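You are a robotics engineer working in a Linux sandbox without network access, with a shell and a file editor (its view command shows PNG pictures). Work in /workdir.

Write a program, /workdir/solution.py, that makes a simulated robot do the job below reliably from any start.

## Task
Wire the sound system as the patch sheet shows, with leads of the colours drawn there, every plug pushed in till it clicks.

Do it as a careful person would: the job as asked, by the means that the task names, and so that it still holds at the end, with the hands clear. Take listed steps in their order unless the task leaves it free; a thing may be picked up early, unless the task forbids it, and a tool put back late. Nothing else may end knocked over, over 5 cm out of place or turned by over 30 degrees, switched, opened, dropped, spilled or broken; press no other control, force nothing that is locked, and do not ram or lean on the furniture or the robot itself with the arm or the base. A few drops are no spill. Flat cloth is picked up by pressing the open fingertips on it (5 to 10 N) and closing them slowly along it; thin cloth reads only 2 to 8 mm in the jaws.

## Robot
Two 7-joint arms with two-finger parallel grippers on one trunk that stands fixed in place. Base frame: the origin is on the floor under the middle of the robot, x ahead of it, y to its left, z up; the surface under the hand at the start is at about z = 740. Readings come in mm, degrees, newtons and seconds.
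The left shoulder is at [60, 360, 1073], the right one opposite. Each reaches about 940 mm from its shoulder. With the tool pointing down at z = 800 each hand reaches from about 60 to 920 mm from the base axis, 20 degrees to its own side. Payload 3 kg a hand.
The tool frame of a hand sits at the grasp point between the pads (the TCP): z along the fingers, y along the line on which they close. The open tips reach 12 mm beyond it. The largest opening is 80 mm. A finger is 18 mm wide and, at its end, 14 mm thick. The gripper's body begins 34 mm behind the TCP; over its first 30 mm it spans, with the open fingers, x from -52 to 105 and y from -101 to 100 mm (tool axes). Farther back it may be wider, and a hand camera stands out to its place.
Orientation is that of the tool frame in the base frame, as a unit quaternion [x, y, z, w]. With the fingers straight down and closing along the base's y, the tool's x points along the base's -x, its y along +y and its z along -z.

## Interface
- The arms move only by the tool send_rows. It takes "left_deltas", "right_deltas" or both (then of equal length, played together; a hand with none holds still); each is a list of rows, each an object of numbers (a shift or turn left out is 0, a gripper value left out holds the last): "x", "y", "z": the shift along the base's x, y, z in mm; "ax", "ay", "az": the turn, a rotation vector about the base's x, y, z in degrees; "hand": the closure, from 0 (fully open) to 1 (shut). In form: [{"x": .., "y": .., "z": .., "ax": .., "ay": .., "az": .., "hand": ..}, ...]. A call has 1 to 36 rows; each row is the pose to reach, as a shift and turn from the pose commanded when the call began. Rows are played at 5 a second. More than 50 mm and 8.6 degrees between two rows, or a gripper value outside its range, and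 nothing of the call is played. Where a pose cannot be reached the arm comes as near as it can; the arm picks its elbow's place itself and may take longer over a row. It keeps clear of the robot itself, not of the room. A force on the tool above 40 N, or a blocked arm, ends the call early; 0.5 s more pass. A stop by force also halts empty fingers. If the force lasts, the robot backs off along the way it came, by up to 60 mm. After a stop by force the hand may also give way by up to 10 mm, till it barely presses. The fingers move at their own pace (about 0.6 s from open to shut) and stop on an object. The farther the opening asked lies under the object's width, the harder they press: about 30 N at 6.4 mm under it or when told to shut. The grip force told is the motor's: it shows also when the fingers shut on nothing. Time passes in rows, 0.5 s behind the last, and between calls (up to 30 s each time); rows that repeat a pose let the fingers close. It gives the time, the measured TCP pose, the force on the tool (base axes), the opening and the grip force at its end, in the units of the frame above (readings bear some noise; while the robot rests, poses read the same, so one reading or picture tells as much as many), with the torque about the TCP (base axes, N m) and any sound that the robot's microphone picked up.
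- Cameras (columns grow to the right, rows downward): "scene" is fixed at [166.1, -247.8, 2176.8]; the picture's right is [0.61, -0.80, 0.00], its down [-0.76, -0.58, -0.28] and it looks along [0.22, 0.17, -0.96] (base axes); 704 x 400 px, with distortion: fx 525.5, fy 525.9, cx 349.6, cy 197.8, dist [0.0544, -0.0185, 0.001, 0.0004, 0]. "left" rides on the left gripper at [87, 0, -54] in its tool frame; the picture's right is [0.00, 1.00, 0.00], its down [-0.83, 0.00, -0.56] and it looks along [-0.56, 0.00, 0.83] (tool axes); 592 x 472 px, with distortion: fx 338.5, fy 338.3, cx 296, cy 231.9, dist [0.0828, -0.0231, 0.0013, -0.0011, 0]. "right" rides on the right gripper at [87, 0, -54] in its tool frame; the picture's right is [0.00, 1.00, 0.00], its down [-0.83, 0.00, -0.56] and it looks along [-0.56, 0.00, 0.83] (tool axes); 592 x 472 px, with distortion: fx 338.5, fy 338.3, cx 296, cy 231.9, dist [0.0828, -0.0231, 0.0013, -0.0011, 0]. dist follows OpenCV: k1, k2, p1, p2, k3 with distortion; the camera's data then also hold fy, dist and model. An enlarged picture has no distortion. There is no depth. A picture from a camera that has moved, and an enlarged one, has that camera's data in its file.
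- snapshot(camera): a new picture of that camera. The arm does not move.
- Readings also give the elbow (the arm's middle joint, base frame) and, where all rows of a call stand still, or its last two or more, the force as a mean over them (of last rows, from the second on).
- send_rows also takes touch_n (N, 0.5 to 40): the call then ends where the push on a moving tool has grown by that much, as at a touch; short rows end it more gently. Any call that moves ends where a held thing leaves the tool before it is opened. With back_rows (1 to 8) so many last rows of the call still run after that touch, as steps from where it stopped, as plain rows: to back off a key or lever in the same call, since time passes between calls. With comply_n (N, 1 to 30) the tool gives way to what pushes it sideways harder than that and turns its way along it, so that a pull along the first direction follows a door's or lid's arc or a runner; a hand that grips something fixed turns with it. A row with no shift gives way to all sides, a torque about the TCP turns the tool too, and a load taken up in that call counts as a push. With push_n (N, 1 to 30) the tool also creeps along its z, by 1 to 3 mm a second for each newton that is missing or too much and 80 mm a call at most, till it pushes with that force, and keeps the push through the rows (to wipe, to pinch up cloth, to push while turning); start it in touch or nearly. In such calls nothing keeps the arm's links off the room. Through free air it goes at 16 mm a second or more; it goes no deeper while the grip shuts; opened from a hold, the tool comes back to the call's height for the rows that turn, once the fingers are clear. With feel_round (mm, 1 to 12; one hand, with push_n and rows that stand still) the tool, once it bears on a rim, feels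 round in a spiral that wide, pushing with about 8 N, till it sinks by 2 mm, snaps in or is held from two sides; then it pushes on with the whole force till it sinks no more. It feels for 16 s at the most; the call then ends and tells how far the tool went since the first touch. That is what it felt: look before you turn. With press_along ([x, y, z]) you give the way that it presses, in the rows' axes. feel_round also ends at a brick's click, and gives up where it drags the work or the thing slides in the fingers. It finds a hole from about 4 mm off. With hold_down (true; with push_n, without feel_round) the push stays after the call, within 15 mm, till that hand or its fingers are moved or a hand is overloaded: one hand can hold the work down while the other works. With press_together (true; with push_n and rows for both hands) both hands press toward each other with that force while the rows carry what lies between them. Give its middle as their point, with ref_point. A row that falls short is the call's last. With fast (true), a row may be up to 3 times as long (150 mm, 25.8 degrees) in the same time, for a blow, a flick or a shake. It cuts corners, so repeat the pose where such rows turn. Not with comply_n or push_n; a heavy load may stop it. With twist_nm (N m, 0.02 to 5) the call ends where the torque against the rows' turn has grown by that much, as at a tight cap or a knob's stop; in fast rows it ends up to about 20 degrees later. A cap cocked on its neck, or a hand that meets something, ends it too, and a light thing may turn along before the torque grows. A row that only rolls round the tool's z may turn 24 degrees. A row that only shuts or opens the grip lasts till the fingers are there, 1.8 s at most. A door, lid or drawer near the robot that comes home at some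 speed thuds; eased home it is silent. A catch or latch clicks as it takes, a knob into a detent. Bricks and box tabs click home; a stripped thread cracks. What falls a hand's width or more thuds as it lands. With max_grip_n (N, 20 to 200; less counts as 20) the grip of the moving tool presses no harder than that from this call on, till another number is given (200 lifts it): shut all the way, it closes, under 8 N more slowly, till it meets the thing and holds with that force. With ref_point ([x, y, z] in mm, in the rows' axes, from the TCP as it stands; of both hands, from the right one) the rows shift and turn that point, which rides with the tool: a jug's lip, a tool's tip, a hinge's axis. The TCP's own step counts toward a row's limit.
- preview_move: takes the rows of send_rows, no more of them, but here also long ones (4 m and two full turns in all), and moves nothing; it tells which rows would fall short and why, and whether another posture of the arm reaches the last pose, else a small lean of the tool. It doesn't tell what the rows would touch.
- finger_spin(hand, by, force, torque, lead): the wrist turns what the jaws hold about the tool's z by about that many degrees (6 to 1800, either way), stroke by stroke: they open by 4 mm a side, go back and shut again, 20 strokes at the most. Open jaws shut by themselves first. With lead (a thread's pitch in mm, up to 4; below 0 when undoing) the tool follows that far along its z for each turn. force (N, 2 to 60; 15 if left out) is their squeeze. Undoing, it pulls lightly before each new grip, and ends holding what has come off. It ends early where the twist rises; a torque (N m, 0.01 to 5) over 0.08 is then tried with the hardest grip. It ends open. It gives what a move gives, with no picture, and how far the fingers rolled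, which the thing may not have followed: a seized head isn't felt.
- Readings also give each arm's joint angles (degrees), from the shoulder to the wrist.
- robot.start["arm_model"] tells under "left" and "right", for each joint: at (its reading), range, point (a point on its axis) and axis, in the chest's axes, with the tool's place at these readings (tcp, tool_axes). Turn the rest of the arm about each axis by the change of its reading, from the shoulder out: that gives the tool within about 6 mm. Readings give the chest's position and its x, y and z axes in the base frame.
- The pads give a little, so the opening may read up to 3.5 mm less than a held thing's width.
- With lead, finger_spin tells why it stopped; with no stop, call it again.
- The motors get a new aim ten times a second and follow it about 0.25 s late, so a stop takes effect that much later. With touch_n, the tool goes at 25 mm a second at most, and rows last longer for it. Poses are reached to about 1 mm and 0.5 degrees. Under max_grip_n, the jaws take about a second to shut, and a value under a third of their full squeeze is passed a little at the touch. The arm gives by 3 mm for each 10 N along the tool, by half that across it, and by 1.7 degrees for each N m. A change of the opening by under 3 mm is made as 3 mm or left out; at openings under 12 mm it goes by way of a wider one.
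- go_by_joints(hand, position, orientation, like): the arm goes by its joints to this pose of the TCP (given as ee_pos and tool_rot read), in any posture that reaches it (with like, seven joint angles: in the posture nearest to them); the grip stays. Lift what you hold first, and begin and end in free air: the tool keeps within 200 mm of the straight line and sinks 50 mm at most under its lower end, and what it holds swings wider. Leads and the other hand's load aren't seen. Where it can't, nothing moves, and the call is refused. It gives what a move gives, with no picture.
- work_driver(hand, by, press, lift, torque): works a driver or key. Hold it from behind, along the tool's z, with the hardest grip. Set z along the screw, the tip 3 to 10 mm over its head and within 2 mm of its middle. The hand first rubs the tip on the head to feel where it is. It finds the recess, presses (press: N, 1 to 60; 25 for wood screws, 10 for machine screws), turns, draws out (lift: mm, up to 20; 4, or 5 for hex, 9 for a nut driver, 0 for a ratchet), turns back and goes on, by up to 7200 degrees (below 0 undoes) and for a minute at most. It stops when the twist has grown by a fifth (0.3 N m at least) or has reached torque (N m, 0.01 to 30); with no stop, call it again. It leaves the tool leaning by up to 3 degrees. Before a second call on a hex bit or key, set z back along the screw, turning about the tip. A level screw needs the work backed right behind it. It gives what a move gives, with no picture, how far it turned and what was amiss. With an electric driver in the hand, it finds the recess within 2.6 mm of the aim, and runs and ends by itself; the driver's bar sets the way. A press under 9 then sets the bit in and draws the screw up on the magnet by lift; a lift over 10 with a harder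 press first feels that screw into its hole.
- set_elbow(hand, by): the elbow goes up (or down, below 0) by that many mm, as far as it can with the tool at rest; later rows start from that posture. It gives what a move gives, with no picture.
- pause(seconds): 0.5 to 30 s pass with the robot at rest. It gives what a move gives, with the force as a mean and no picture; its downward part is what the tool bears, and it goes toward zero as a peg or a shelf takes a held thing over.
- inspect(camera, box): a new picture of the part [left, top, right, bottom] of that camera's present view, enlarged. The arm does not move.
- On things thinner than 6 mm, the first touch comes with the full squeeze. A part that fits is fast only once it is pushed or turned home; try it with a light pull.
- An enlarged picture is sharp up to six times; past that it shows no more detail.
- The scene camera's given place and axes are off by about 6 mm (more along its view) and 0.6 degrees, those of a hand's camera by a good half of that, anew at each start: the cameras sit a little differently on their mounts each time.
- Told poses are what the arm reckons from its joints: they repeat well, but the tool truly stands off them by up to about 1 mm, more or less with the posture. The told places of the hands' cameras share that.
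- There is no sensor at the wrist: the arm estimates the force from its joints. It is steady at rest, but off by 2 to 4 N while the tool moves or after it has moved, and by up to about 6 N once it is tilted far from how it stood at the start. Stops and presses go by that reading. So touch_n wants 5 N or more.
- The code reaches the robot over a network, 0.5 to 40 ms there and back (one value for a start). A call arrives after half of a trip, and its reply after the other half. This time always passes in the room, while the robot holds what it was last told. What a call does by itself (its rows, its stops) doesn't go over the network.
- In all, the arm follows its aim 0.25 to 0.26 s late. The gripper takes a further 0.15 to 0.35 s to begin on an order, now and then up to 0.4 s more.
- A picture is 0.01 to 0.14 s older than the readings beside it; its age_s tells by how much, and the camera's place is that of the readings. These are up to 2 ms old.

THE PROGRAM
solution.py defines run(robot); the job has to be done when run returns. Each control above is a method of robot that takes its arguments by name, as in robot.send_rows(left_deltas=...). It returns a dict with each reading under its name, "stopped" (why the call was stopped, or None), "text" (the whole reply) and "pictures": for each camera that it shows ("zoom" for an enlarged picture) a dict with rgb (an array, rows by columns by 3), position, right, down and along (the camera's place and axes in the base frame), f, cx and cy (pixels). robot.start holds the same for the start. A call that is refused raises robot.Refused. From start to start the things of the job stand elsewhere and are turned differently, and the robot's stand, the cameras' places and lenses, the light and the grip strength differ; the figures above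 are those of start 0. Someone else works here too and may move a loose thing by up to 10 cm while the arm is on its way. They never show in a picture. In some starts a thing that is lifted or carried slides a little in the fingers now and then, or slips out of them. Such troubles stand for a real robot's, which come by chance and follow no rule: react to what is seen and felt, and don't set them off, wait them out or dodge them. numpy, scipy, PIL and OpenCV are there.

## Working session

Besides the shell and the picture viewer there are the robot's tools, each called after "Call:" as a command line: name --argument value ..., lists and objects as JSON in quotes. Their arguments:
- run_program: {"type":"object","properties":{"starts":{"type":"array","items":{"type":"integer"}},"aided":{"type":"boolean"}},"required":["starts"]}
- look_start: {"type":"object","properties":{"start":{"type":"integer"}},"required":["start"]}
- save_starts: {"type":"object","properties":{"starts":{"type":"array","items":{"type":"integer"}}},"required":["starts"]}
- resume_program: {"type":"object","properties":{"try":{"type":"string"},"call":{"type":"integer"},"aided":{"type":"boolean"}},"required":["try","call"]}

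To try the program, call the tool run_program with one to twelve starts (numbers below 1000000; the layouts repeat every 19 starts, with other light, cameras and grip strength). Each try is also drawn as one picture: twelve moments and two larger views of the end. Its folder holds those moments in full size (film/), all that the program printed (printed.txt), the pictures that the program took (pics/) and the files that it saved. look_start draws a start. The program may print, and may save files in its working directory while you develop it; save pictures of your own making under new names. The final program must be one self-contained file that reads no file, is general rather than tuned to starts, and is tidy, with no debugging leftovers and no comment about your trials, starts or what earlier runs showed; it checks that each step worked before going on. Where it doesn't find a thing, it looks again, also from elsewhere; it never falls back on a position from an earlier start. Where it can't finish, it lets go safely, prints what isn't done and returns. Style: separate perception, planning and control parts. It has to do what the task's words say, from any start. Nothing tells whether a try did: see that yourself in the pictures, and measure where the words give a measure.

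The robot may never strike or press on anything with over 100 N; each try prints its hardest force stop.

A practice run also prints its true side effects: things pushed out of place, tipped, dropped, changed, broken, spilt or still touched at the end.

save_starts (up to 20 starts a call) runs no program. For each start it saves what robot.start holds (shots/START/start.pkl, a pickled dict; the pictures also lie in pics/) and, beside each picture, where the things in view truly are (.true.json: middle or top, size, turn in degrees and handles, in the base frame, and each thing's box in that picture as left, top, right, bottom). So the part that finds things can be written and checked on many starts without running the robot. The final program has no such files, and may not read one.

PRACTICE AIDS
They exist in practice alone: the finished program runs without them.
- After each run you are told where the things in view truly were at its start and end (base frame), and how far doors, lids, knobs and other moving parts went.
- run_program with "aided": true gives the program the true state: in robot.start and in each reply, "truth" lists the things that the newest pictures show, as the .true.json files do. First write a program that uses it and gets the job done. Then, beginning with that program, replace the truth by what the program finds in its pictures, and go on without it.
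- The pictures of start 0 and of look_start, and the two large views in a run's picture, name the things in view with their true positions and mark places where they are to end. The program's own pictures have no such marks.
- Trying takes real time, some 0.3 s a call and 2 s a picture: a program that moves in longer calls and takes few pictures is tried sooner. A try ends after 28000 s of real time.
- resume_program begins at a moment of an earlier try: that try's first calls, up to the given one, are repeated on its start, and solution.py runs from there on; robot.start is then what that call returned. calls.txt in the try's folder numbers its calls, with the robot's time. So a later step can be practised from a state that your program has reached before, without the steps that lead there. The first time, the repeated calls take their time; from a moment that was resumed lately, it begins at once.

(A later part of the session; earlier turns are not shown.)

Call:
run_program --starts '[101,102,107,108,109,110,111,112,113,114,115,116]'

```text
start 101: the program ran to its end; ended at 604 s after 313 calls; force stops 0; side effects: none; picture: runs/016_start101/film.png
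truly, at the start (base frame, mm): jack lead middle [284.0, 192.0, 743.0]; jack plug middle [424.0, 217.0, 748.0], turned -94.0 degrees; jack plug middle [420.0, 149.0, 748.0], turned -94.0 degrees; jack lead middle [393.0, 94.0, 743.0]; jack plug middle [529.0, 135.0, 748.0], turned -84.0 degrees; jack plug middle [533.0, 74.0, 748.0], turned -85.0 degrees; jack lead middle [365.0, 30.0, 745.0]; jack plug middle [511.0, 7.0, 748.0], turned -105.0 degrees; jack plug middle [477.0, -44.0, 748.0], turned -108.0 degrees; jack lead middle [329.0, -99.0, 743.0]; jack plug middle [472.0, -101.0, 748.0], turned -105.0 degrees; jack plug middle [454.0, -167.0, 748.0], turned -105.0 degrees; jack lead middle [332.0, -258.0, 743.0]; jack plug middle [474.0, -242.0, 748.0], turned -98.0 degrees; jack plug middle [464.0, -310.0, 748.0], turned -98.0 degrees; jack lead middle [363.0, -379.0, 743.0]
truly, at the end (base frame, mm): jack lead middle [449.0, 194.0, 764.0]; jack plug middle [584.0, 259.0, 786.0], turned -90.0 degrees; jack plug middle [584.0, 128.0, 786.0], turned -90.0 degrees; jack lead middle [506.0, 134.0, 783.0]; jack plug middle [584.0, 214.0, 786.0], turned -90.0 degrees; jack plug middle [584.0, 83.0, 786.0], turned -90.0 degrees; jack lead middle [457.0, -102.0, 765.0]; jack plug middle [584.0, -7.0, 786.0], turned -90.0 degrees; jack plug middle [584.0, -219.0, 786.0], turned -90.0 degrees; jack lead middle [458.0, -80.0, 765.0]; jack plug middle [584.0, 37.0, 786.0], turned -90.0 degrees; jack plug middle [584.0, -175.0, 786.0], turned -90.0 degrees; jack lead middle [484.0, -222.0, 774.0]; jack plug middle [584.0, -52.0, 786.0], turned -90.0 degrees; jack plug middle [584.0, -390.0, 787.0], turned -90.0 degrees; jack lead middle [485.0, -267.0, 772.0]
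All leads are wired.
SUMMARY {'STEP': 12, 'SCAN': 12, 'FETCH': 0, 'MISSED': 0, 'PUSH': 12, 'snap': 12, 'RESEAT': 0, 'SNAG': 0, 'TRACK': 2, 'pop': 0, 'thud': 0} real 1143

start 102: the program ran to its end; ended at 625 s after 322 calls; force stops 0; side effects: none; picture: runs/016_start102/film.png
truly, at the start (base frame, mm): jack lead middle [327.0, 319.0, 743.0]; jack plug middle [469.0, 306.0, 748.0], turned -109.0 degrees; jack plug middle [447.0, 242.0, 748.0], turned -109.0 degrees; jack lead middle [348.0, 88.0, 745.0]; jack plug middle [467.0, 170.0, 748.0], turned -66.0 degrees; jack plug middle [484.0, 113.0, 748.0], turned -66.0 degrees; jack lead middle [375.0, 18.0, 745.0]; jack plug middle [514.0, 52.0, 748.0], turned -86.0 degrees; jack plug middle [513.0, -4.0, 748.0], turned -88.0 degrees; jack lead middle [377.0, -118.0, 743.0]; jack plug middle [517.0, -91.0, 748.0], turned -93.0 degrees; jack plug middle [514.0, -159.0, 748.0], turned -93.0 degrees; jack lead middle [304.0, -318.0, 743.0]; jack plug middle [418.0, -232.0, 748.0], turned -67.0 degrees; jack plug middle [445.0, -294.0, 748.0], turned -67.0 degrees; jack lead middle [339.0, -418.0, 743.0]
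truly, at the end (base frame, mm): jack lead middle [524.0, 104.0, 788.0]; jack plug middle [584.0, 250.0, 787.0], turned -89.0 degrees; jack plug middle [584.0, 127.0, 787.0], turned -89.0 degrees; jack lead middle [449.0, 144.0, 764.0]; jack plug middle [584.0, 205.0, 786.0], turned -90.0 degrees; jack plug middle [584.0, 83.0, 786.0], turned -90.0 degrees; jack lead middle [460.0, -97.0, 764.0]; jack plug middle [584.0, -7.0, 787.0], turned -91.0 degrees; jack plug middle [584.0, -219.0, 786.0], turned -91.0 degrees; jack lead middle [458.0, -77.0, 762.0]; jack plug middle [584.0, 38.0, 786.0], turned -90.0 degrees; jack plug middle [584.0, -174.0, 786.0], turned -90.0 degrees; jack lead middle [484.0, -222.0, 774.0]; jack plug middle [584.0, -52.0, 786.0], turned -90.0 degrees; jack plug middle [584.0, -390.0, 787.0], turned -90.0 degrees; jack lead middle [484.0, -267.0, 772.0]
All leads are wired.
SUMMARY {'STEP': 12, 'SCAN': 12, 'FETCH': 0, 'MISSED': 0, 'PUSH': 12, 'snap': 12, 'RESEAT': 1, 'SNAG': 0, 'TRACK': 0, 'pop': 0, 'thud': 0} real 1205

start 107: the program ran to its end; ended at 629 s after 324 calls; force stops 0; side effects: none; picture: runs/016_start107/film.png
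truly, at the start (base frame, mm): jack lead middle [383.0, 409.0, 743.0]; jack plug middle [525.0, 407.0, 748.0], turned -105.0 degrees; jack plug middle [508.0, 341.0, 748.0], turned -105.0 degrees; jack lead middle [337.0, 174.0, 743.0]; jack plug middle [478.0, 195.0, 748.0], turned -95.0 degrees; jack plug middle [472.0, 128.0, 748.0], turned -95.0 degrees; jack lead middle [348.0, 40.0, 743.0]; jack plug middle [487.0, 68.0, 748.0], turned -93.0 degrees; jack plug middle [484.0, 0.0, 748.0], turned -93.0 degrees; jack lead middle [346.0, -139.0, 743.0]; jack plug middle [474.0, -77.0, 748.0], turned -78.0 degrees; jack plug middle [488.0, -144.0, 748.0], turned -78.0 degrees; jack lead middle [363.0, -307.0, 743.0]; jack plug middle [466.0, -208.0, 748.0], turned -59.0 degrees; jack plug middle [500.0, -268.0, 748.0], turned -60.0 degrees; jack lead middle [308.0, -384.0, 745.0]
truly, at the end (base frame, mm): jack lead middle [452.0, 230.0, 767.0]; jack plug middle [584.0, 300.0, 786.0], turned -90.0 degrees; jack plug middle [584.0, 178.0, 786.0], turned -90.0 degrees; jack lead middle [449.0, 192.0, 764.0]; jack plug middle [584.0, 255.0, 786.0], turned -90.0 degrees; jack plug middle [584.0, 133.0, 786.0], turned -90.0 degrees; jack lead middle [457.0, -18.0, 763.0]; jack plug middle [584.0, 88.0, 786.0], turned -90.0 degrees; jack plug middle [584.0, -124.0, 786.0], turned -90.0 degrees; jack lead middle [456.0, -64.0, 764.0]; jack plug middle [584.0, 43.0, 786.0], turned -90.0 degrees; jack plug middle [584.0, -169.0, 786.0], turned -90.0 degrees; jack lead middle [484.0, -172.0, 772.0]; jack plug middle [584.0, -3.0, 787.0], turned -89.0 degrees; jack plug middle [584.0, -340.0, 786.0], turned -90.0 degrees; jack lead middle [484.0, -216.0, 774.0]
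All leads are wired.
SUMMARY {'STEP': 13, 'SCAN': 13, 'FETCH': 1, 'MISSED': 0, 'PUSH': 12, 'snap': 12, 'RESEAT': 0, 'SNAG': 0, 'TRACK': 0, 'pop': 0, 'thud': 0} real 1056

start 108: the program ran to its end; ended at 2881 s after 1850 calls; force stops 2, the hardest at 40 N; side effects: none; picture: runs/016_start108/film.png
truly, at the start (base frame, mm): jack lead middle [477.0, 345.0, 743.0]; jack plug middle [617.0, 371.0, 748.0], turned -93.0 degrees; jack plug middle [613.0, 303.0, 748.0], turned -93.0 degrees; jack lead middle [440.0, 169.0, 743.0]; jack plug middle [571.0, 224.0, 748.0], turned -81.0 degrees; jack plug middle [582.0, 157.0, 748.0], turned -81.0 degrees; jack lead middle [444.0, -29.0, 745.0]; jack plug middle [548.0, 69.0, 748.0], turned -60.0 degrees; jack plug middle [582.0, 8.0, 748.0], turned -62.0 degrees; jack lead middle [427.0, -23.0, 746.0]; jack plug middle [571.0, -68.0, 748.0], turned -119.0 degrees; jack plug middle [520.0, -120.0, 748.0], turned -121.0 degrees; jack lead middle [455.0, -232.0, 743.0]; jack plug middle [587.0, -178.0, 748.0], turned -82.0 degrees; jack plug middle [598.0, -245.0, 748.0], turned -82.0 degrees; jack lead middle [359.0, -248.0, 744.0]
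truly, at the end (base frame, mm): jack lead middle [440.0, 240.0, 754.0]; jack plug middle [582.0, 299.0, 748.0], turned -87.0 degrees; jack plug middle [557.0, 158.0, 787.0], turned -80.0 degrees; jack lead middle [504.0, 206.0, 764.0]; jack plug middle [683.0, 256.0, 786.0], turned -90.0 degrees; jack plug middle [570.0, 115.0, 786.0], turned -79.0 degrees; jack lead middle [513.0, -102.0, 763.0]; jack plug middle [587.0, 26.0, 786.0], turned -79.0 degrees; jack plug middle [684.0, -170.0, 786.0], turned -90.0 degrees; jack lead middle [510.0, -61.0, 767.0]; jack plug middle [578.0, 70.0, 786.0], turned -78.0 degrees; jack plug middle [684.0, -125.0, 786.0], turned -90.0 degrees; jack lead middle [541.0, -242.0, 764.0]; jack plug middle [604.0, -63.0, 786.0], turned -78.0 degrees; jack plug middle [677.0, -392.0, 786.0], turned -88.0 degrees; jack lead middle [550.0, -217.0, 781.0]
Not done: socket 2 of unit 1 has no plug; socket 1 of unit 2 has no plug; socket 2 of unit 2 may not have its plug home; socket 3 of unit 2 may not have its plug home; socket 4 of unit 2 may not have its plug home; socket 5 of unit 2 may not have its plug home; socket 6 of unit 2 may not have its plug home
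SUMMARY {'STEP': 50, 'SCAN': 49, 'FETCH': 32, 'MISSED': 5, 'PUSH': 15, 'snap': 14, 'RESEAT': 5, 'SNAG': 0, 'TRACK': 0, 'pop': 3, 'thud': 0} real 4565

start 109: the program ran to its end; ended at 697 s after 360 calls; force stops 0; side effects: none; picture: runs/016_start109/film.png
truly, at the start (base frame, mm): jack lead middle [375.0, 333.0, 743.0]; jack plug middle [516.0, 350.0, 748.0], turned -97.0 degrees; jack plug middle [508.0, 282.0, 748.0], turned -97.0 degrees; jack lead middle [351.0, 191.0, 743.0]; jack plug middle [489.0, 230.0, 748.0], turned -87.0 degrees; jack plug middle [489.0, 169.0, 748.0], turned -86.0 degrees; jack lead middle [337.0, 61.0, 746.0]; jack plug middle [477.0, 53.0, 748.0], turned 91.0 degrees; jack plug middle [449.0, -1.0, 750.0], turned 52.0 degrees; jack lead middle [362.0, -50.0, 743.0]; jack plug middle [505.0, -59.0, 748.0], turned -107.0 degrees; jack plug middle [485.0, -124.0, 748.0], turned -107.0 degrees; jack lead middle [354.0, -258.0, 745.0]; jack plug middle [486.0, -198.0, 748.0], turned -75.0 degrees; jack plug middle [493.0, -264.0, 748.0], turned -80.0 degrees; jack lead middle [374.0, -337.0, 745.0]
truly, at the end (base frame, mm): jack lead middle [448.0, 240.0, 765.0]; jack plug middle [582.0, 309.0, 786.0], turned -88.0 degrees; jack plug middle [584.0, 178.0, 786.0], turned -90.0 degrees; jack lead middle [449.0, 198.0, 764.0]; jack plug middle [583.0, 265.0, 786.0], turned -89.0 degrees; jack plug middle [584.0, 133.0, 786.0], turned -90.0 degrees; jack lead middle [459.0, -52.0, 768.0]; jack plug middle [584.0, -169.0, 786.0], turned 89.0 degrees; jack plug middle [584.0, 43.0, 786.0], turned 90.0 degrees; jack lead middle [457.0, -28.0, 766.0]; jack plug middle [584.0, 87.0, 786.0], turned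 -90.0 degrees; jack plug middle [584.0, -124.0, 786.0], turned -90.0 degrees; jack lead middle [487.0, -173.0, 770.0]; jack plug middle [584.0, -3.0, 786.0], turned -89.0 degrees; jack plug middle [584.0, -340.0, 786.0], turned -90.0 degrees; jack lead middle [484.0, -211.0, 776.0]
All leads are wired.
SUMMARY {'STEP': 14, 'SCAN': 16, 'FETCH': 2, 'MISSED': 1, 'PUSH': 12, 'snap': 12, 'RESEAT': 0, 'SNAG': 0, 'TRACK': 2, 'pop': 0, 'thud': 0} real 1271

start 110: the program ran to its end; ended at 3368 s after 1601 calls; force stops 0; side effects: pa purple a on the floor; pa purple b on the floor; picture: runs/016_start110/film.png
truly, at the start (base frame, mm): jack lead middle [433.0, 254.0, 745.0]; jack plug middle [566.0, 307.0, 748.0], turned -80.0 degrees; jack plug middle [574.0, 238.0, 748.0], turned -82.0 degrees; jack lead middle [393.0, 187.0, 745.0]; jack plug middle [534.0, 184.0, 748.0], turned -106.0 degrees; jack plug middle [519.0, 115.0, 748.0], turned -106.0 degrees; jack lead middle [399.0, 43.0, 743.0]; jack plug middle [541.0, 37.0, 748.0], turned -106.0 degrees; jack plug middle [522.0, -28.0, 748.0], turned -106.0 degrees; jack lead middle [418.0, -119.0, 743.0]; jack plug middle [560.0, -123.0, 748.0], turned -105.0 degrees; jack plug middle [542.0, -189.0, 748.0], turned -105.0 degrees; jack lead middle [393.0, -238.0, 746.0]; jack plug middle [522.0, -226.0, 750.0], turned 103.0 degrees; jack plug middle [517.0, -297.0, 748.0], turned 60.0 degrees; jack lead middle [390.0, -364.0, 743.0]
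truly, at the end (base frame, mm): jack lead middle [499.0, 181.0, 767.0]; jack plug middle [634.0, 250.0, 786.0], turned -90.0 degrees; jack plug middle [634.0, 127.0, 786.0], turned -90.0 degrees; jack lead middle [510.0, 120.0, 766.0]; jack plug middle [634.0, 205.0, 786.0], turned -90.0 degrees; jack plug middle [634.0, 82.0, 786.0], turned -90.0 degrees; jack lead middle [506.0, -69.0, 765.0]; jack plug middle [634.0, 37.0, 786.0], turned -90.0 degrees; jack plug middle [634.0, -175.0, 786.0], turned -90.0 degrees; jack lead middle [506.0, -113.0, 764.0]; jack plug middle [634.0, -8.0, 786.0], turned -90.0 degrees; jack plug middle [634.0, -220.0, 786.0], turned -90.0 degrees; jack lead middle [166.0, -433.0, 7.0]; jack plug middle [268.0, -367.0, 8.0], turned -82.0 degrees; jack plug middle [328.0, -445.0, 8.0], turned -87.0 degrees; jack lead middle [438.0, -160.0, 755.0]
Not done: socket 5 of unit 2 has no plug; socket 2 of unit 4 has no plug; socket 3 of unit 4 has no plug
SUMMARY {'STEP': 57, 'SCAN': 241, 'FETCH': 42, 'MISSED': 0, 'PUSH': 15, 'snap': 15, 'RESEAT': 6, 'SNAG': 3, 'TRACK': 0, 'pop': 6, 'thud': 4} real 4896

start 111: the program ran to its end; ended at 568 s after 298 calls; force stops 0; side effects: none; picture: runs/016_start111/film.png
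truly, at the start (base frame, mm): jack lead middle [311.0, 219.0, 743.0]; jack plug middle [433.0, 292.0, 748.0], turned -73.0 degrees; jack plug middle [453.0, 227.0, 748.0], turned -73.0 degrees; jack lead middle [374.0, 125.0, 743.0]; jack plug middle [513.0, 155.0, 748.0], turned -92.0 degrees; jack plug middle [511.0, 87.0, 748.0], turned -92.0 degrees; jack lead middle [342.0, -39.0, 743.0]; jack plug middle [467.0, 28.0, 748.0], turned -76.0 degrees; jack plug middle [484.0, -38.0, 748.0], turned -76.0 degrees; jack lead middle [366.0, -187.0, 743.0]; jack plug middle [492.0, -120.0, 748.0], turned -76.0 degrees; jack plug middle [508.0, -186.0, 748.0], turned -76.0 degrees; jack lead middle [322.0, -281.0, 743.0]; jack plug middle [457.0, -237.0, 748.0], turned -86.0 degrees; jack plug middle [462.0, -305.0, 748.0], turned -86.0 degrees; jack lead middle [321.0, -423.0, 743.0]
truly, at the end (base frame, mm): jack lead middle [449.0, 189.0, 765.0]; jack plug middle [583.0, 257.0, 786.0], turned -89.0 degrees; jack plug middle [584.0, 128.0, 786.0], turned -90.0 degrees; jack lead middle [449.0, 147.0, 764.0]; jack plug middle [584.0, 212.0, 786.0], turned -90.0 degrees; jack plug middle [584.0, 83.0, 786.0], turned -90.0 degrees; jack lead middle [457.0, -67.0, 763.0]; jack plug middle [584.0, 38.0, 786.0], turned -90.0 degrees; jack plug middle [584.0, -174.0, 786.0], turned -90.0 degrees; jack lead middle [456.0, -114.0, 764.0]; jack plug middle [584.0, -8.0, 786.0], turned -90.0 degrees; jack plug middle [584.0, -219.0, 786.0], turned -90.0 degrees; jack lead middle [477.0, -217.0, 773.0]; jack plug middle [584.0, -53.0, 786.0], turned -90.0 degrees; jack plug middle [572.0, -392.0, 787.0], turned -97.0 degrees; jack lead middle [475.0, -261.0, 771.0]
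All leads are wired.
SUMMARY {'STEP': 12, 'SCAN': 12, 'FETCH': 0, 'MISSED': 0, 'PUSH': 12, 'snap': 12, 'RESEAT': 0, 'SNAG': 0, 'TRACK': 1, 'pop': 0, 'thud': 0} real 1019

start 112: the program ran to its end; ended at 788 s after 402 calls; force stops 0; side effects: none; picture: runs/016_start112/film.png
truly, at the start (base frame, mm): jack lead middle [489.0, 390.0, 746.0]; jack plug middle [588.0, 488.0, 748.0], turned -62.0 degrees; jack plug middle [632.0, 427.0, 748.0], turned -62.0 degrees; jack lead middle [430.0, 376.0, 744.0]; jack plug middle [564.0, 329.0, 748.0], turned -125.0 degrees; jack plug middle [527.0, 272.0, 748.0], turned -119.0 degrees; jack lead middle [492.0, 158.0, 743.0]; jack plug middle [625.0, 209.0, 748.0], turned -83.0 degrees; jack plug middle [633.0, 142.0, 748.0], turned -83.0 degrees; jack lead middle [418.0, 38.0, 743.0]; jack plug middle [552.0, 89.0, 748.0], turned -83.0 degrees; jack plug middle [560.0, 21.0, 748.0], turned -83.0 degrees; jack lead middle [480.0, -111.0, 745.0]; jack plug middle [616.0, -46.0, 748.0], turned -76.0 degrees; jack plug middle [613.0, -113.0, 748.0], turned -74.0 degrees; jack lead middle [460.0, -202.0, 745.0]
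truly, at the end (base frame, mm): jack lead middle [549.0, 391.0, 764.0]; jack plug middle [684.0, 450.0, 786.0], turned -90.0 degrees; jack plug middle [684.0, 328.0, 786.0], turned -90.0 degrees; jack lead middle [549.0, 343.0, 765.0]; jack plug middle [684.0, 405.0, 787.0], turned -90.0 degrees; jack plug middle [684.0, 283.0, 786.0], turned -90.0 degrees; jack lead middle [557.0, 98.0, 764.0]; jack plug middle [684.0, 193.0, 786.0], turned -90.0 degrees; jack plug middle [683.0, -19.0, 786.0], turned -91.0 degrees; jack lead middle [558.0, 120.0, 765.0]; jack plug middle [684.0, 238.0, 786.0], turned -90.0 degrees; jack plug middle [684.0, 26.0, 786.0], turned -90.0 degrees; jack lead middle [584.0, -21.0, 772.0]; jack plug middle [684.0, 147.0, 786.0], turned -89.0 degrees; jack plug middle [684.0, -190.0, 786.0], turned -90.0 degrees; jack lead middle [584.0, -66.0, 773.0]
All leads are wired.
SUMMARY {'STEP': 16, 'SCAN': 20, 'FETCH': 3, 'MISSED': 1, 'PUSH': 12, 'snap': 12, 'RESEAT': 0, 'SNAG': 0, 'TRACK': 0, 'pop': 0, 'thud': 0} real 1353

start 113: the program ran to its end; ended at 708 s after 351 calls; force stops 0; side effects: none; picture: runs/016_start113/film.png
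truly, at the start (base frame, mm): jack lead middle [467.0, 440.0, 743.0]; jack plug middle [603.0, 483.0, 748.0], turned -86.0 degrees; jack plug middle [607.0, 415.0, 748.0], turned -86.0 degrees; jack lead middle [527.0, 251.0, 744.0]; jack plug middle [638.0, 338.0, 748.0], turned -65.0 degrees; jack plug middle [669.0, 279.0, 748.0], turned -65.0 degrees; jack lead middle [523.0, 215.0, 746.0]; jack plug middle [670.0, 216.0, 748.0], turned -97.0 degrees; jack plug middle [644.0, 147.0, 748.0], turned -105.0 degrees; jack lead middle [531.0, 36.0, 743.0]; jack plug middle [650.0, 110.0, 748.0], turned -68.0 degrees; jack plug middle [676.0, 47.0, 748.0], turned -68.0 degrees; jack lead middle [425.0, -62.0, 745.0]; jack plug middle [556.0, -6.0, 748.0], turned -79.0 degrees; jack plug middle [567.0, -73.0, 748.0], turned -83.0 degrees; jack lead middle [508.0, -123.0, 743.0]
truly, at the end (base frame, mm): jack lead middle [600.0, 354.0, 766.0]; jack plug middle [734.0, 405.0, 787.0], turned -90.0 degrees; jack plug middle [734.0, 283.0, 786.0], turned -90.0 degrees; jack lead middle [601.0, 372.0, 764.0]; jack plug middle [734.0, 450.0, 786.0], turned -90.0 degrees; jack plug middle [734.0, 327.0, 786.0], turned -90.0 degrees; jack lead middle [609.0, 102.0, 766.0]; jack plug middle [734.0, 193.0, 786.0], turned -90.0 degrees; jack plug middle [734.0, -20.0, 786.0], turned -90.0 degrees; jack lead middle [608.0, 124.0, 764.0]; jack plug middle [734.0, 237.0, 786.0], turned -90.0 degrees; jack plug middle [734.0, 25.0, 786.0], turned -90.0 degrees; jack lead middle [633.0, -21.0, 776.0]; jack plug middle [734.0, 147.0, 786.0], turned -90.0 degrees; jack plug middle [733.0, -190.0, 787.0], turned -91.0 degrees; jack lead middle [634.0, -66.0, 773.0]
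All leads are wired.
SUMMARY {'STEP': 14, 'SCAN': 14, 'FETCH': 1, 'MISSED': 0, 'PUSH': 13, 'snap': 12, 'RESEAT': 0, 'SNAG': 0, 'TRACK': 0, 'pop': 0, 'thud': 1} real 1312

start 114: the program ran to its end; ended at 577 s after 303 calls; force stops 0; side effects: none; picture: runs/016_start114/film.png
truly, at the start (base frame, mm): jack lead middle [399.0, 239.0, 745.0]; jack plug middle [544.0, 281.0, 748.0], turned -86.0 degrees; jack plug middle [530.0, 215.0, 748.0], turned -82.0 degrees; jack lead middle [378.0, 160.0, 745.0]; jack plug middle [510.0, 167.0, 748.0], turned -104.0 degrees; jack plug middle [517.0, 103.0, 748.0], turned -102.0 degrees; jack lead middle [444.0, -84.0, 743.0]; jack plug middle [554.0, 11.0, 748.0], turned -61.0 degrees; jack plug middle [580.0, -52.0, 748.0], turned -64.0 degrees; jack lead middle [419.0, -157.0, 746.0]; jack plug middle [553.0, -115.0, 748.0], turned -88.0 degrees; jack plug middle [562.0, -182.0, 748.0], turned -87.0 degrees; jack lead middle [350.0, -220.0, 745.0]; jack plug middle [492.0, -235.0, 748.0], turned -106.0 degrees; jack plug middle [469.0, -298.0, 748.0], turned -111.0 degrees; jack lead middle [428.0, -460.0, 743.0]
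truly, at the end (base frame, mm): jack lead middle [499.0, 188.0, 764.0]; jack plug middle [634.0, 250.0, 786.0], turned -90.0 degrees; jack plug middle [634.0, 128.0, 786.0], turned -90.0 degrees; jack lead middle [499.0, 143.0, 766.0]; jack plug middle [634.0, 205.0, 786.0], turned -90.0 degrees; jack plug middle [634.0, 83.0, 786.0], turned -90.0 degrees; jack lead middle [528.0, -84.0, 767.0]; jack plug middle [634.0, -7.0, 786.0], turned -90.0 degrees; jack plug middle [634.0, -219.0, 786.0], turned -90.0 degrees; jack lead middle [534.0, -76.0, 768.0]; jack plug middle [634.0, 38.0, 786.0], turned -90.0 degrees; jack plug middle [634.0, -174.0, 786.0], turned -91.0 degrees; jack lead middle [536.0, -212.0, 772.0]; jack plug middle [634.0, -53.0, 786.0], turned -89.0 degrees; jack plug middle [633.0, -390.0, 786.0], turned -91.0 degrees; jack lead middle [534.0, -265.0, 772.0]
All leads are wired.
SUMMARY {'STEP': 12, 'SCAN': 12, 'FETCH': 0, 'MISSED': 0, 'PUSH': 12, 'snap': 12, 'RESEAT': 0, 'SNAG': 0, 'TRACK': 1, 'pop': 0, 'thud': 0} real 1080

start 115: the program ran to its end; ended at 590 s after 308 calls; force stops 0; side effects: none; picture: runs/016_start115/film.png
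truly, at the start (base frame, mm): jack lead middle [287.0, 398.0, 743.0]; jack plug middle [433.0, 378.0, 748.0], turned -109.0 degrees; jack plug middle [402.0, 332.0, 748.0], turned -104.0 degrees; jack lead middle [345.0, 232.0, 743.0]; jack plug middle [484.0, 274.0, 748.0], turned -82.0 degrees; jack plug middle [483.0, 207.0, 748.0], turned -88.0 degrees; jack lead middle [341.0, 72.0, 743.0]; jack plug middle [463.0, 146.0, 748.0], turned -73.0 degrees; jack plug middle [483.0, 81.0, 748.0], turned -73.0 degrees; jack lead middle [334.0, -42.0, 743.0]; jack plug middle [475.0, -22.0, 748.0], turned -96.0 degrees; jack plug middle [469.0, -90.0, 748.0], turned -96.0 degrees; jack lead middle [368.0, -165.0, 743.0]; jack plug middle [508.0, -137.0, 748.0], turned -93.0 degrees; jack plug middle [505.0, -205.0, 748.0], turned -93.0 degrees; jack lead middle [392.0, -297.0, 743.0]
truly, at the end (base frame, mm): jack lead middle [449.0, 286.0, 765.0]; jack plug middle [584.0, 350.0, 786.0], turned -90.0 degrees; jack plug middle [584.0, 228.0, 786.0], turned -90.0 degrees; jack lead middle [449.0, 245.0, 764.0]; jack plug middle [584.0, 305.0, 786.0], turned -90.0 degrees; jack plug middle [584.0, 183.0, 786.0], turned -90.0 degrees; jack lead middle [456.0, 32.0, 765.0]; jack plug middle [584.0, 138.0, 786.0], turned -90.0 degrees; jack plug middle [584.0, -74.0, 786.0], turned -90.0 degrees; jack lead middle [457.0, -14.0, 762.0]; jack plug middle [584.0, 93.0, 786.0], turned -90.0 degrees; jack plug middle [584.0, -119.0, 786.0], turned -90.0 degrees; jack lead middle [484.0, -121.0, 774.0]; jack plug middle [584.0, 48.0, 786.0], turned -90.0 degrees; jack plug middle [584.0, -290.0, 787.0], turned -90.0 degrees; jack lead middle [485.0, -167.0, 772.0]
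All leads are wired.
SUMMARY {'STEP': 12, 'SCAN': 12, 'FETCH': 0, 'MISSED': 0, 'PUSH': 12, 'snap': 12, 'RESEAT': 0, 'SNAG': 0, 'TRACK': 2, 'pop': 0, 'thud': 0} real 1075

start 116: the program ran to its end; ended at 811 s after 425 calls; force stops 0; side effects: none; picture: runs/016_start116/film.png
truly, at the start (base frame, mm): jack lead middle [429.0, 434.0, 745.0]; jack plug middle [572.0, 467.0, 748.0], turned -89.0 degrees; jack plug middle [562.0, 404.0, 748.0], turned -87.0 degrees; jack lead middle [472.0, 352.0, 745.0]; jack plug middle [611.0, 357.0, 748.0], turned -104.0 degrees; jack plug middle [603.0, 288.0, 748.0], turned -101.0 degrees; jack lead middle [467.0, 226.0, 743.0]; jack plug middle [608.0, 204.0, 748.0], turned -113.0 degrees; jack plug middle [581.0, 141.0, 748.0], turned -113.0 degrees; jack lead middle [471.0, 58.0, 743.0]; jack plug middle [610.0, 28.0, 748.0], turned -116.0 degrees; jack plug middle [580.0, -33.0, 748.0], turned -116.0 degrees; jack lead middle [422.0, -118.0, 743.0]; jack plug middle [560.0, -82.0, 748.0], turned -89.0 degrees; jack plug middle [561.0, -150.0, 748.0], turned -89.0 degrees; jack lead middle [438.0, -303.0, 743.0]
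truly, at the end (base frame, mm): jack lead middle [549.0, 331.0, 768.0]; jack plug middle [684.0, 400.0, 786.0], turned -90.0 degrees; jack lead middle [559.0, 271.0, 767.0]; jack plug middle [684.0, 355.0, 786.0], turned -90.0 degrees; jack plug middle [684.0, 232.0, 786.0], turned -90.0 degrees; jack lead middle [557.0, 39.0, 764.0]; jack plug middle [684.0, 142.0, 786.0], turned -90.0 degrees; jack plug middle [684.0, -69.0, 786.0], turned -90.0 degrees; jack lead middle [557.0, 82.0, 763.0]; jack plug middle [684.0, 187.0, 786.0], turned -90.0 degrees; jack plug middle [684.0, -24.0, 786.0], turned -91.0 degrees; jack lead middle [585.0, -70.0, 771.0]; jack plug middle [684.0, 97.0, 786.0], turned -90.0 degrees; jack plug middle [683.0, -240.0, 786.0], turned -90.0 degrees; jack lead middle [584.0, -117.0, 773.0]; jack plug middle [684.0, 52.0, 787.0], turned -90.0 degrees
All leads are wired.
SUMMARY {'STEP': 20, 'SCAN': 20, 'FETCH': 7, 'MISSED': 0, 'PUSH': 13, 'snap': 13, 'RESEAT': 1, 'SNAG': 0, 'TRACK': 0, 'pop': 1, 'thud': 0} real 1369
```

```bash
cd /workdir && ls && ls runs | tail -30 && wc -l src/* && cat ev.sh && cat rp.py
```

```text
__pycache__
build.py
dev.py
e1.py
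e2.py
e3.py
ed.py
ev.sh
lib.py
mont.py
pics
rp.py
runs
shots
solution.py
src
src_v1
src_v2
src_v3
start0
t1.py
t2.py
t3.py
t4.py
t5.py
t6.py
t7.py
t8.py
t9.py
t_exp.py
t_survey.py
v
viz.py
012_start4
012_start7
012_start8
012_start9
013_start100
013_start101
013_start102
013_start103
013_start104
013_start105
013_start106
013_start95
013_start96
013_start97
013_start98
013_start99
014_start101
015_start101
016_start101
016_start102
016_start107
016_start108
016_start109
016_start110
016_start111
016_start112
016_start113
016_start114
016_start115
016_start116
  254 src/a_base.py
  163 src/b_row.py
  118 src/c_sheet.py
  351 src/d_leads.py
   63 src/dbg.py
  257 src/e_plan.py
  128 src/y_arm.py
  456 src/z_job.py
 1790 total
#!/bin/bash
# ev.sh RUN [from-pattern]
grep -v "^   t\|^  \|^adjust\|^sheet\|^locate" runs/$1/log.txt | sed 's/Grasp(position=array(/G(/g; s/np.float64//g; s/gate=array//g; s/\([0-9]\.[0-9]\)[0-9]\{2,\}/\1/g; s/opening=/o/g; s/, along=/ a/g; s/, hover=/ h/g; s/, tilt=/ t/g; s/), yaw=/ y/g' | cut -c1-${2:-230}
import pickle,glob,sys
from viz import *
np.set_printoptions(precision=2,suppress=True,linewidth=200)
class S: pass
def get(run,n):
    if isinstance(n,int): n=glob.glob(f'/workdir/runs/{run}/d{n:03d}_*.pkl')[0]
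    d=pickle.load(open(n,'rb')); s=S(); s.__dict__.update(d); s.kind=n.split('_')[-1][:-4]; s.f=n
    s.units=[Unit(*u) for u in d['units']]; s.row=Row(*d['row']); s.view=View(d['picture'],d['mount'])
    if 'pictures' in d: s.views=[View(p,d['mount']) for p in d['pictures']]
    return s
def table_of(s):
    return map_table(s.view,s.hues,s.units,s.row.point(s.row.left(s.view.position),220,LYING_HEIGHT),(480,800),1.0)
def near_of(s):
    p=Plug(s.plug[0],s.plug[1],s.colour,s.plug[2])
    if hasattr(s,'eye'): v=View(s.eye[0]); v.position=s.eye[1]
    else: v=get(None,[g for g in sorted(glob.glob(s.f.rsplit('/',1)[0]+'/d*_scan.pkl')) if g<s.f][-1]).view
    s.relief=Relief([map_table(w,s.hues,s.units,p.point(-55),(400,400),1.0) for w in s.views])
    return Surroundings(s.relief,Lead((p,p),s.path,0,v),s.row,s.units,s.plugged)
def draw_near(s,near,scale=1.3,text=None):
    tm=s.relief.tables[-1]; boxes=[]; paths=[near.cord[:,:2]]
    reach=Reach(pickle.load(open(f"/workdir/shots/{int(s.f.split('start')[1].split('/')[0])%19}/start.pkl",'rb')))
    g,area=near.barrel_grasp(lambda g:reach.reaches(g.pose()))
    text=f'{text} a{area:.0f}'
    if area>8:
        mine=[k for k,c in s.plugged.items() if c==s.colour]
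        anchor=s.units[mine[-1][0]].socket(mine[-1][1])-70*heading(s.row.yaw) if len(mine)%2 else None
        plan=near.fetch_plan(reach,anchor,np.random.default_rng(0))
        g=plan and plan[0]
        if plan: paths.append(np.array([g.position[:2],plan[1].position[:2]])); text+=f' L{-25-g.along:.0f} z{g.position[2]-740:.0f} lift{plan[2]:.0f} c{near.cost:.0f}'
    if g:
        w=g.opening/2+14; P=Plug(g.position,g.yaw,0); boxes.append(P.point([-9,11,11,-9],[-w,-w,w,w]))
        if g.hover: boxes.append(Plug(g.position+g.gate,g.yaw,0).point([-9,11,11,50,11,11,-9],[-14,-14,0,0,0,14,14]))
    pts=np.r_[near.points[near.along==-np.inf],near.cord[near.plain]]
    return draw(tm,[near.plug],paths,scale,boxes=boxes,text=text,heights=pts)
def show(run,n,scale=1.0):
    s=get(run,n)
    if s.kind in('held','seat','lift'): 
        im=np.ascontiguousarray(s.view.rgb[::-1,::-1]); cv2.putText(im,f'{run} {n}',(3,14),0,.45,(255,255,0),1); return im
    if s.kind=='close': return draw_near(s,near_of(s),text=f'{run} {n}')
    tm=table_of(s); P=[p for c in range(3) for p in tm.find_plugs(c)]
    return draw(tm,P,[l[1] for l in s.leads] if s.kind=='scan' else [],scale*0.65,text=f'{run} {n}')
if __name__=='__main__':
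    ims=[];run=None
    for a in sys.argv[1:]:
        if '_' in a: run=a
        else: ims.append(show(run,int(a)))
    sheet_of(ims,3 if len(ims)>4 else 2)
```

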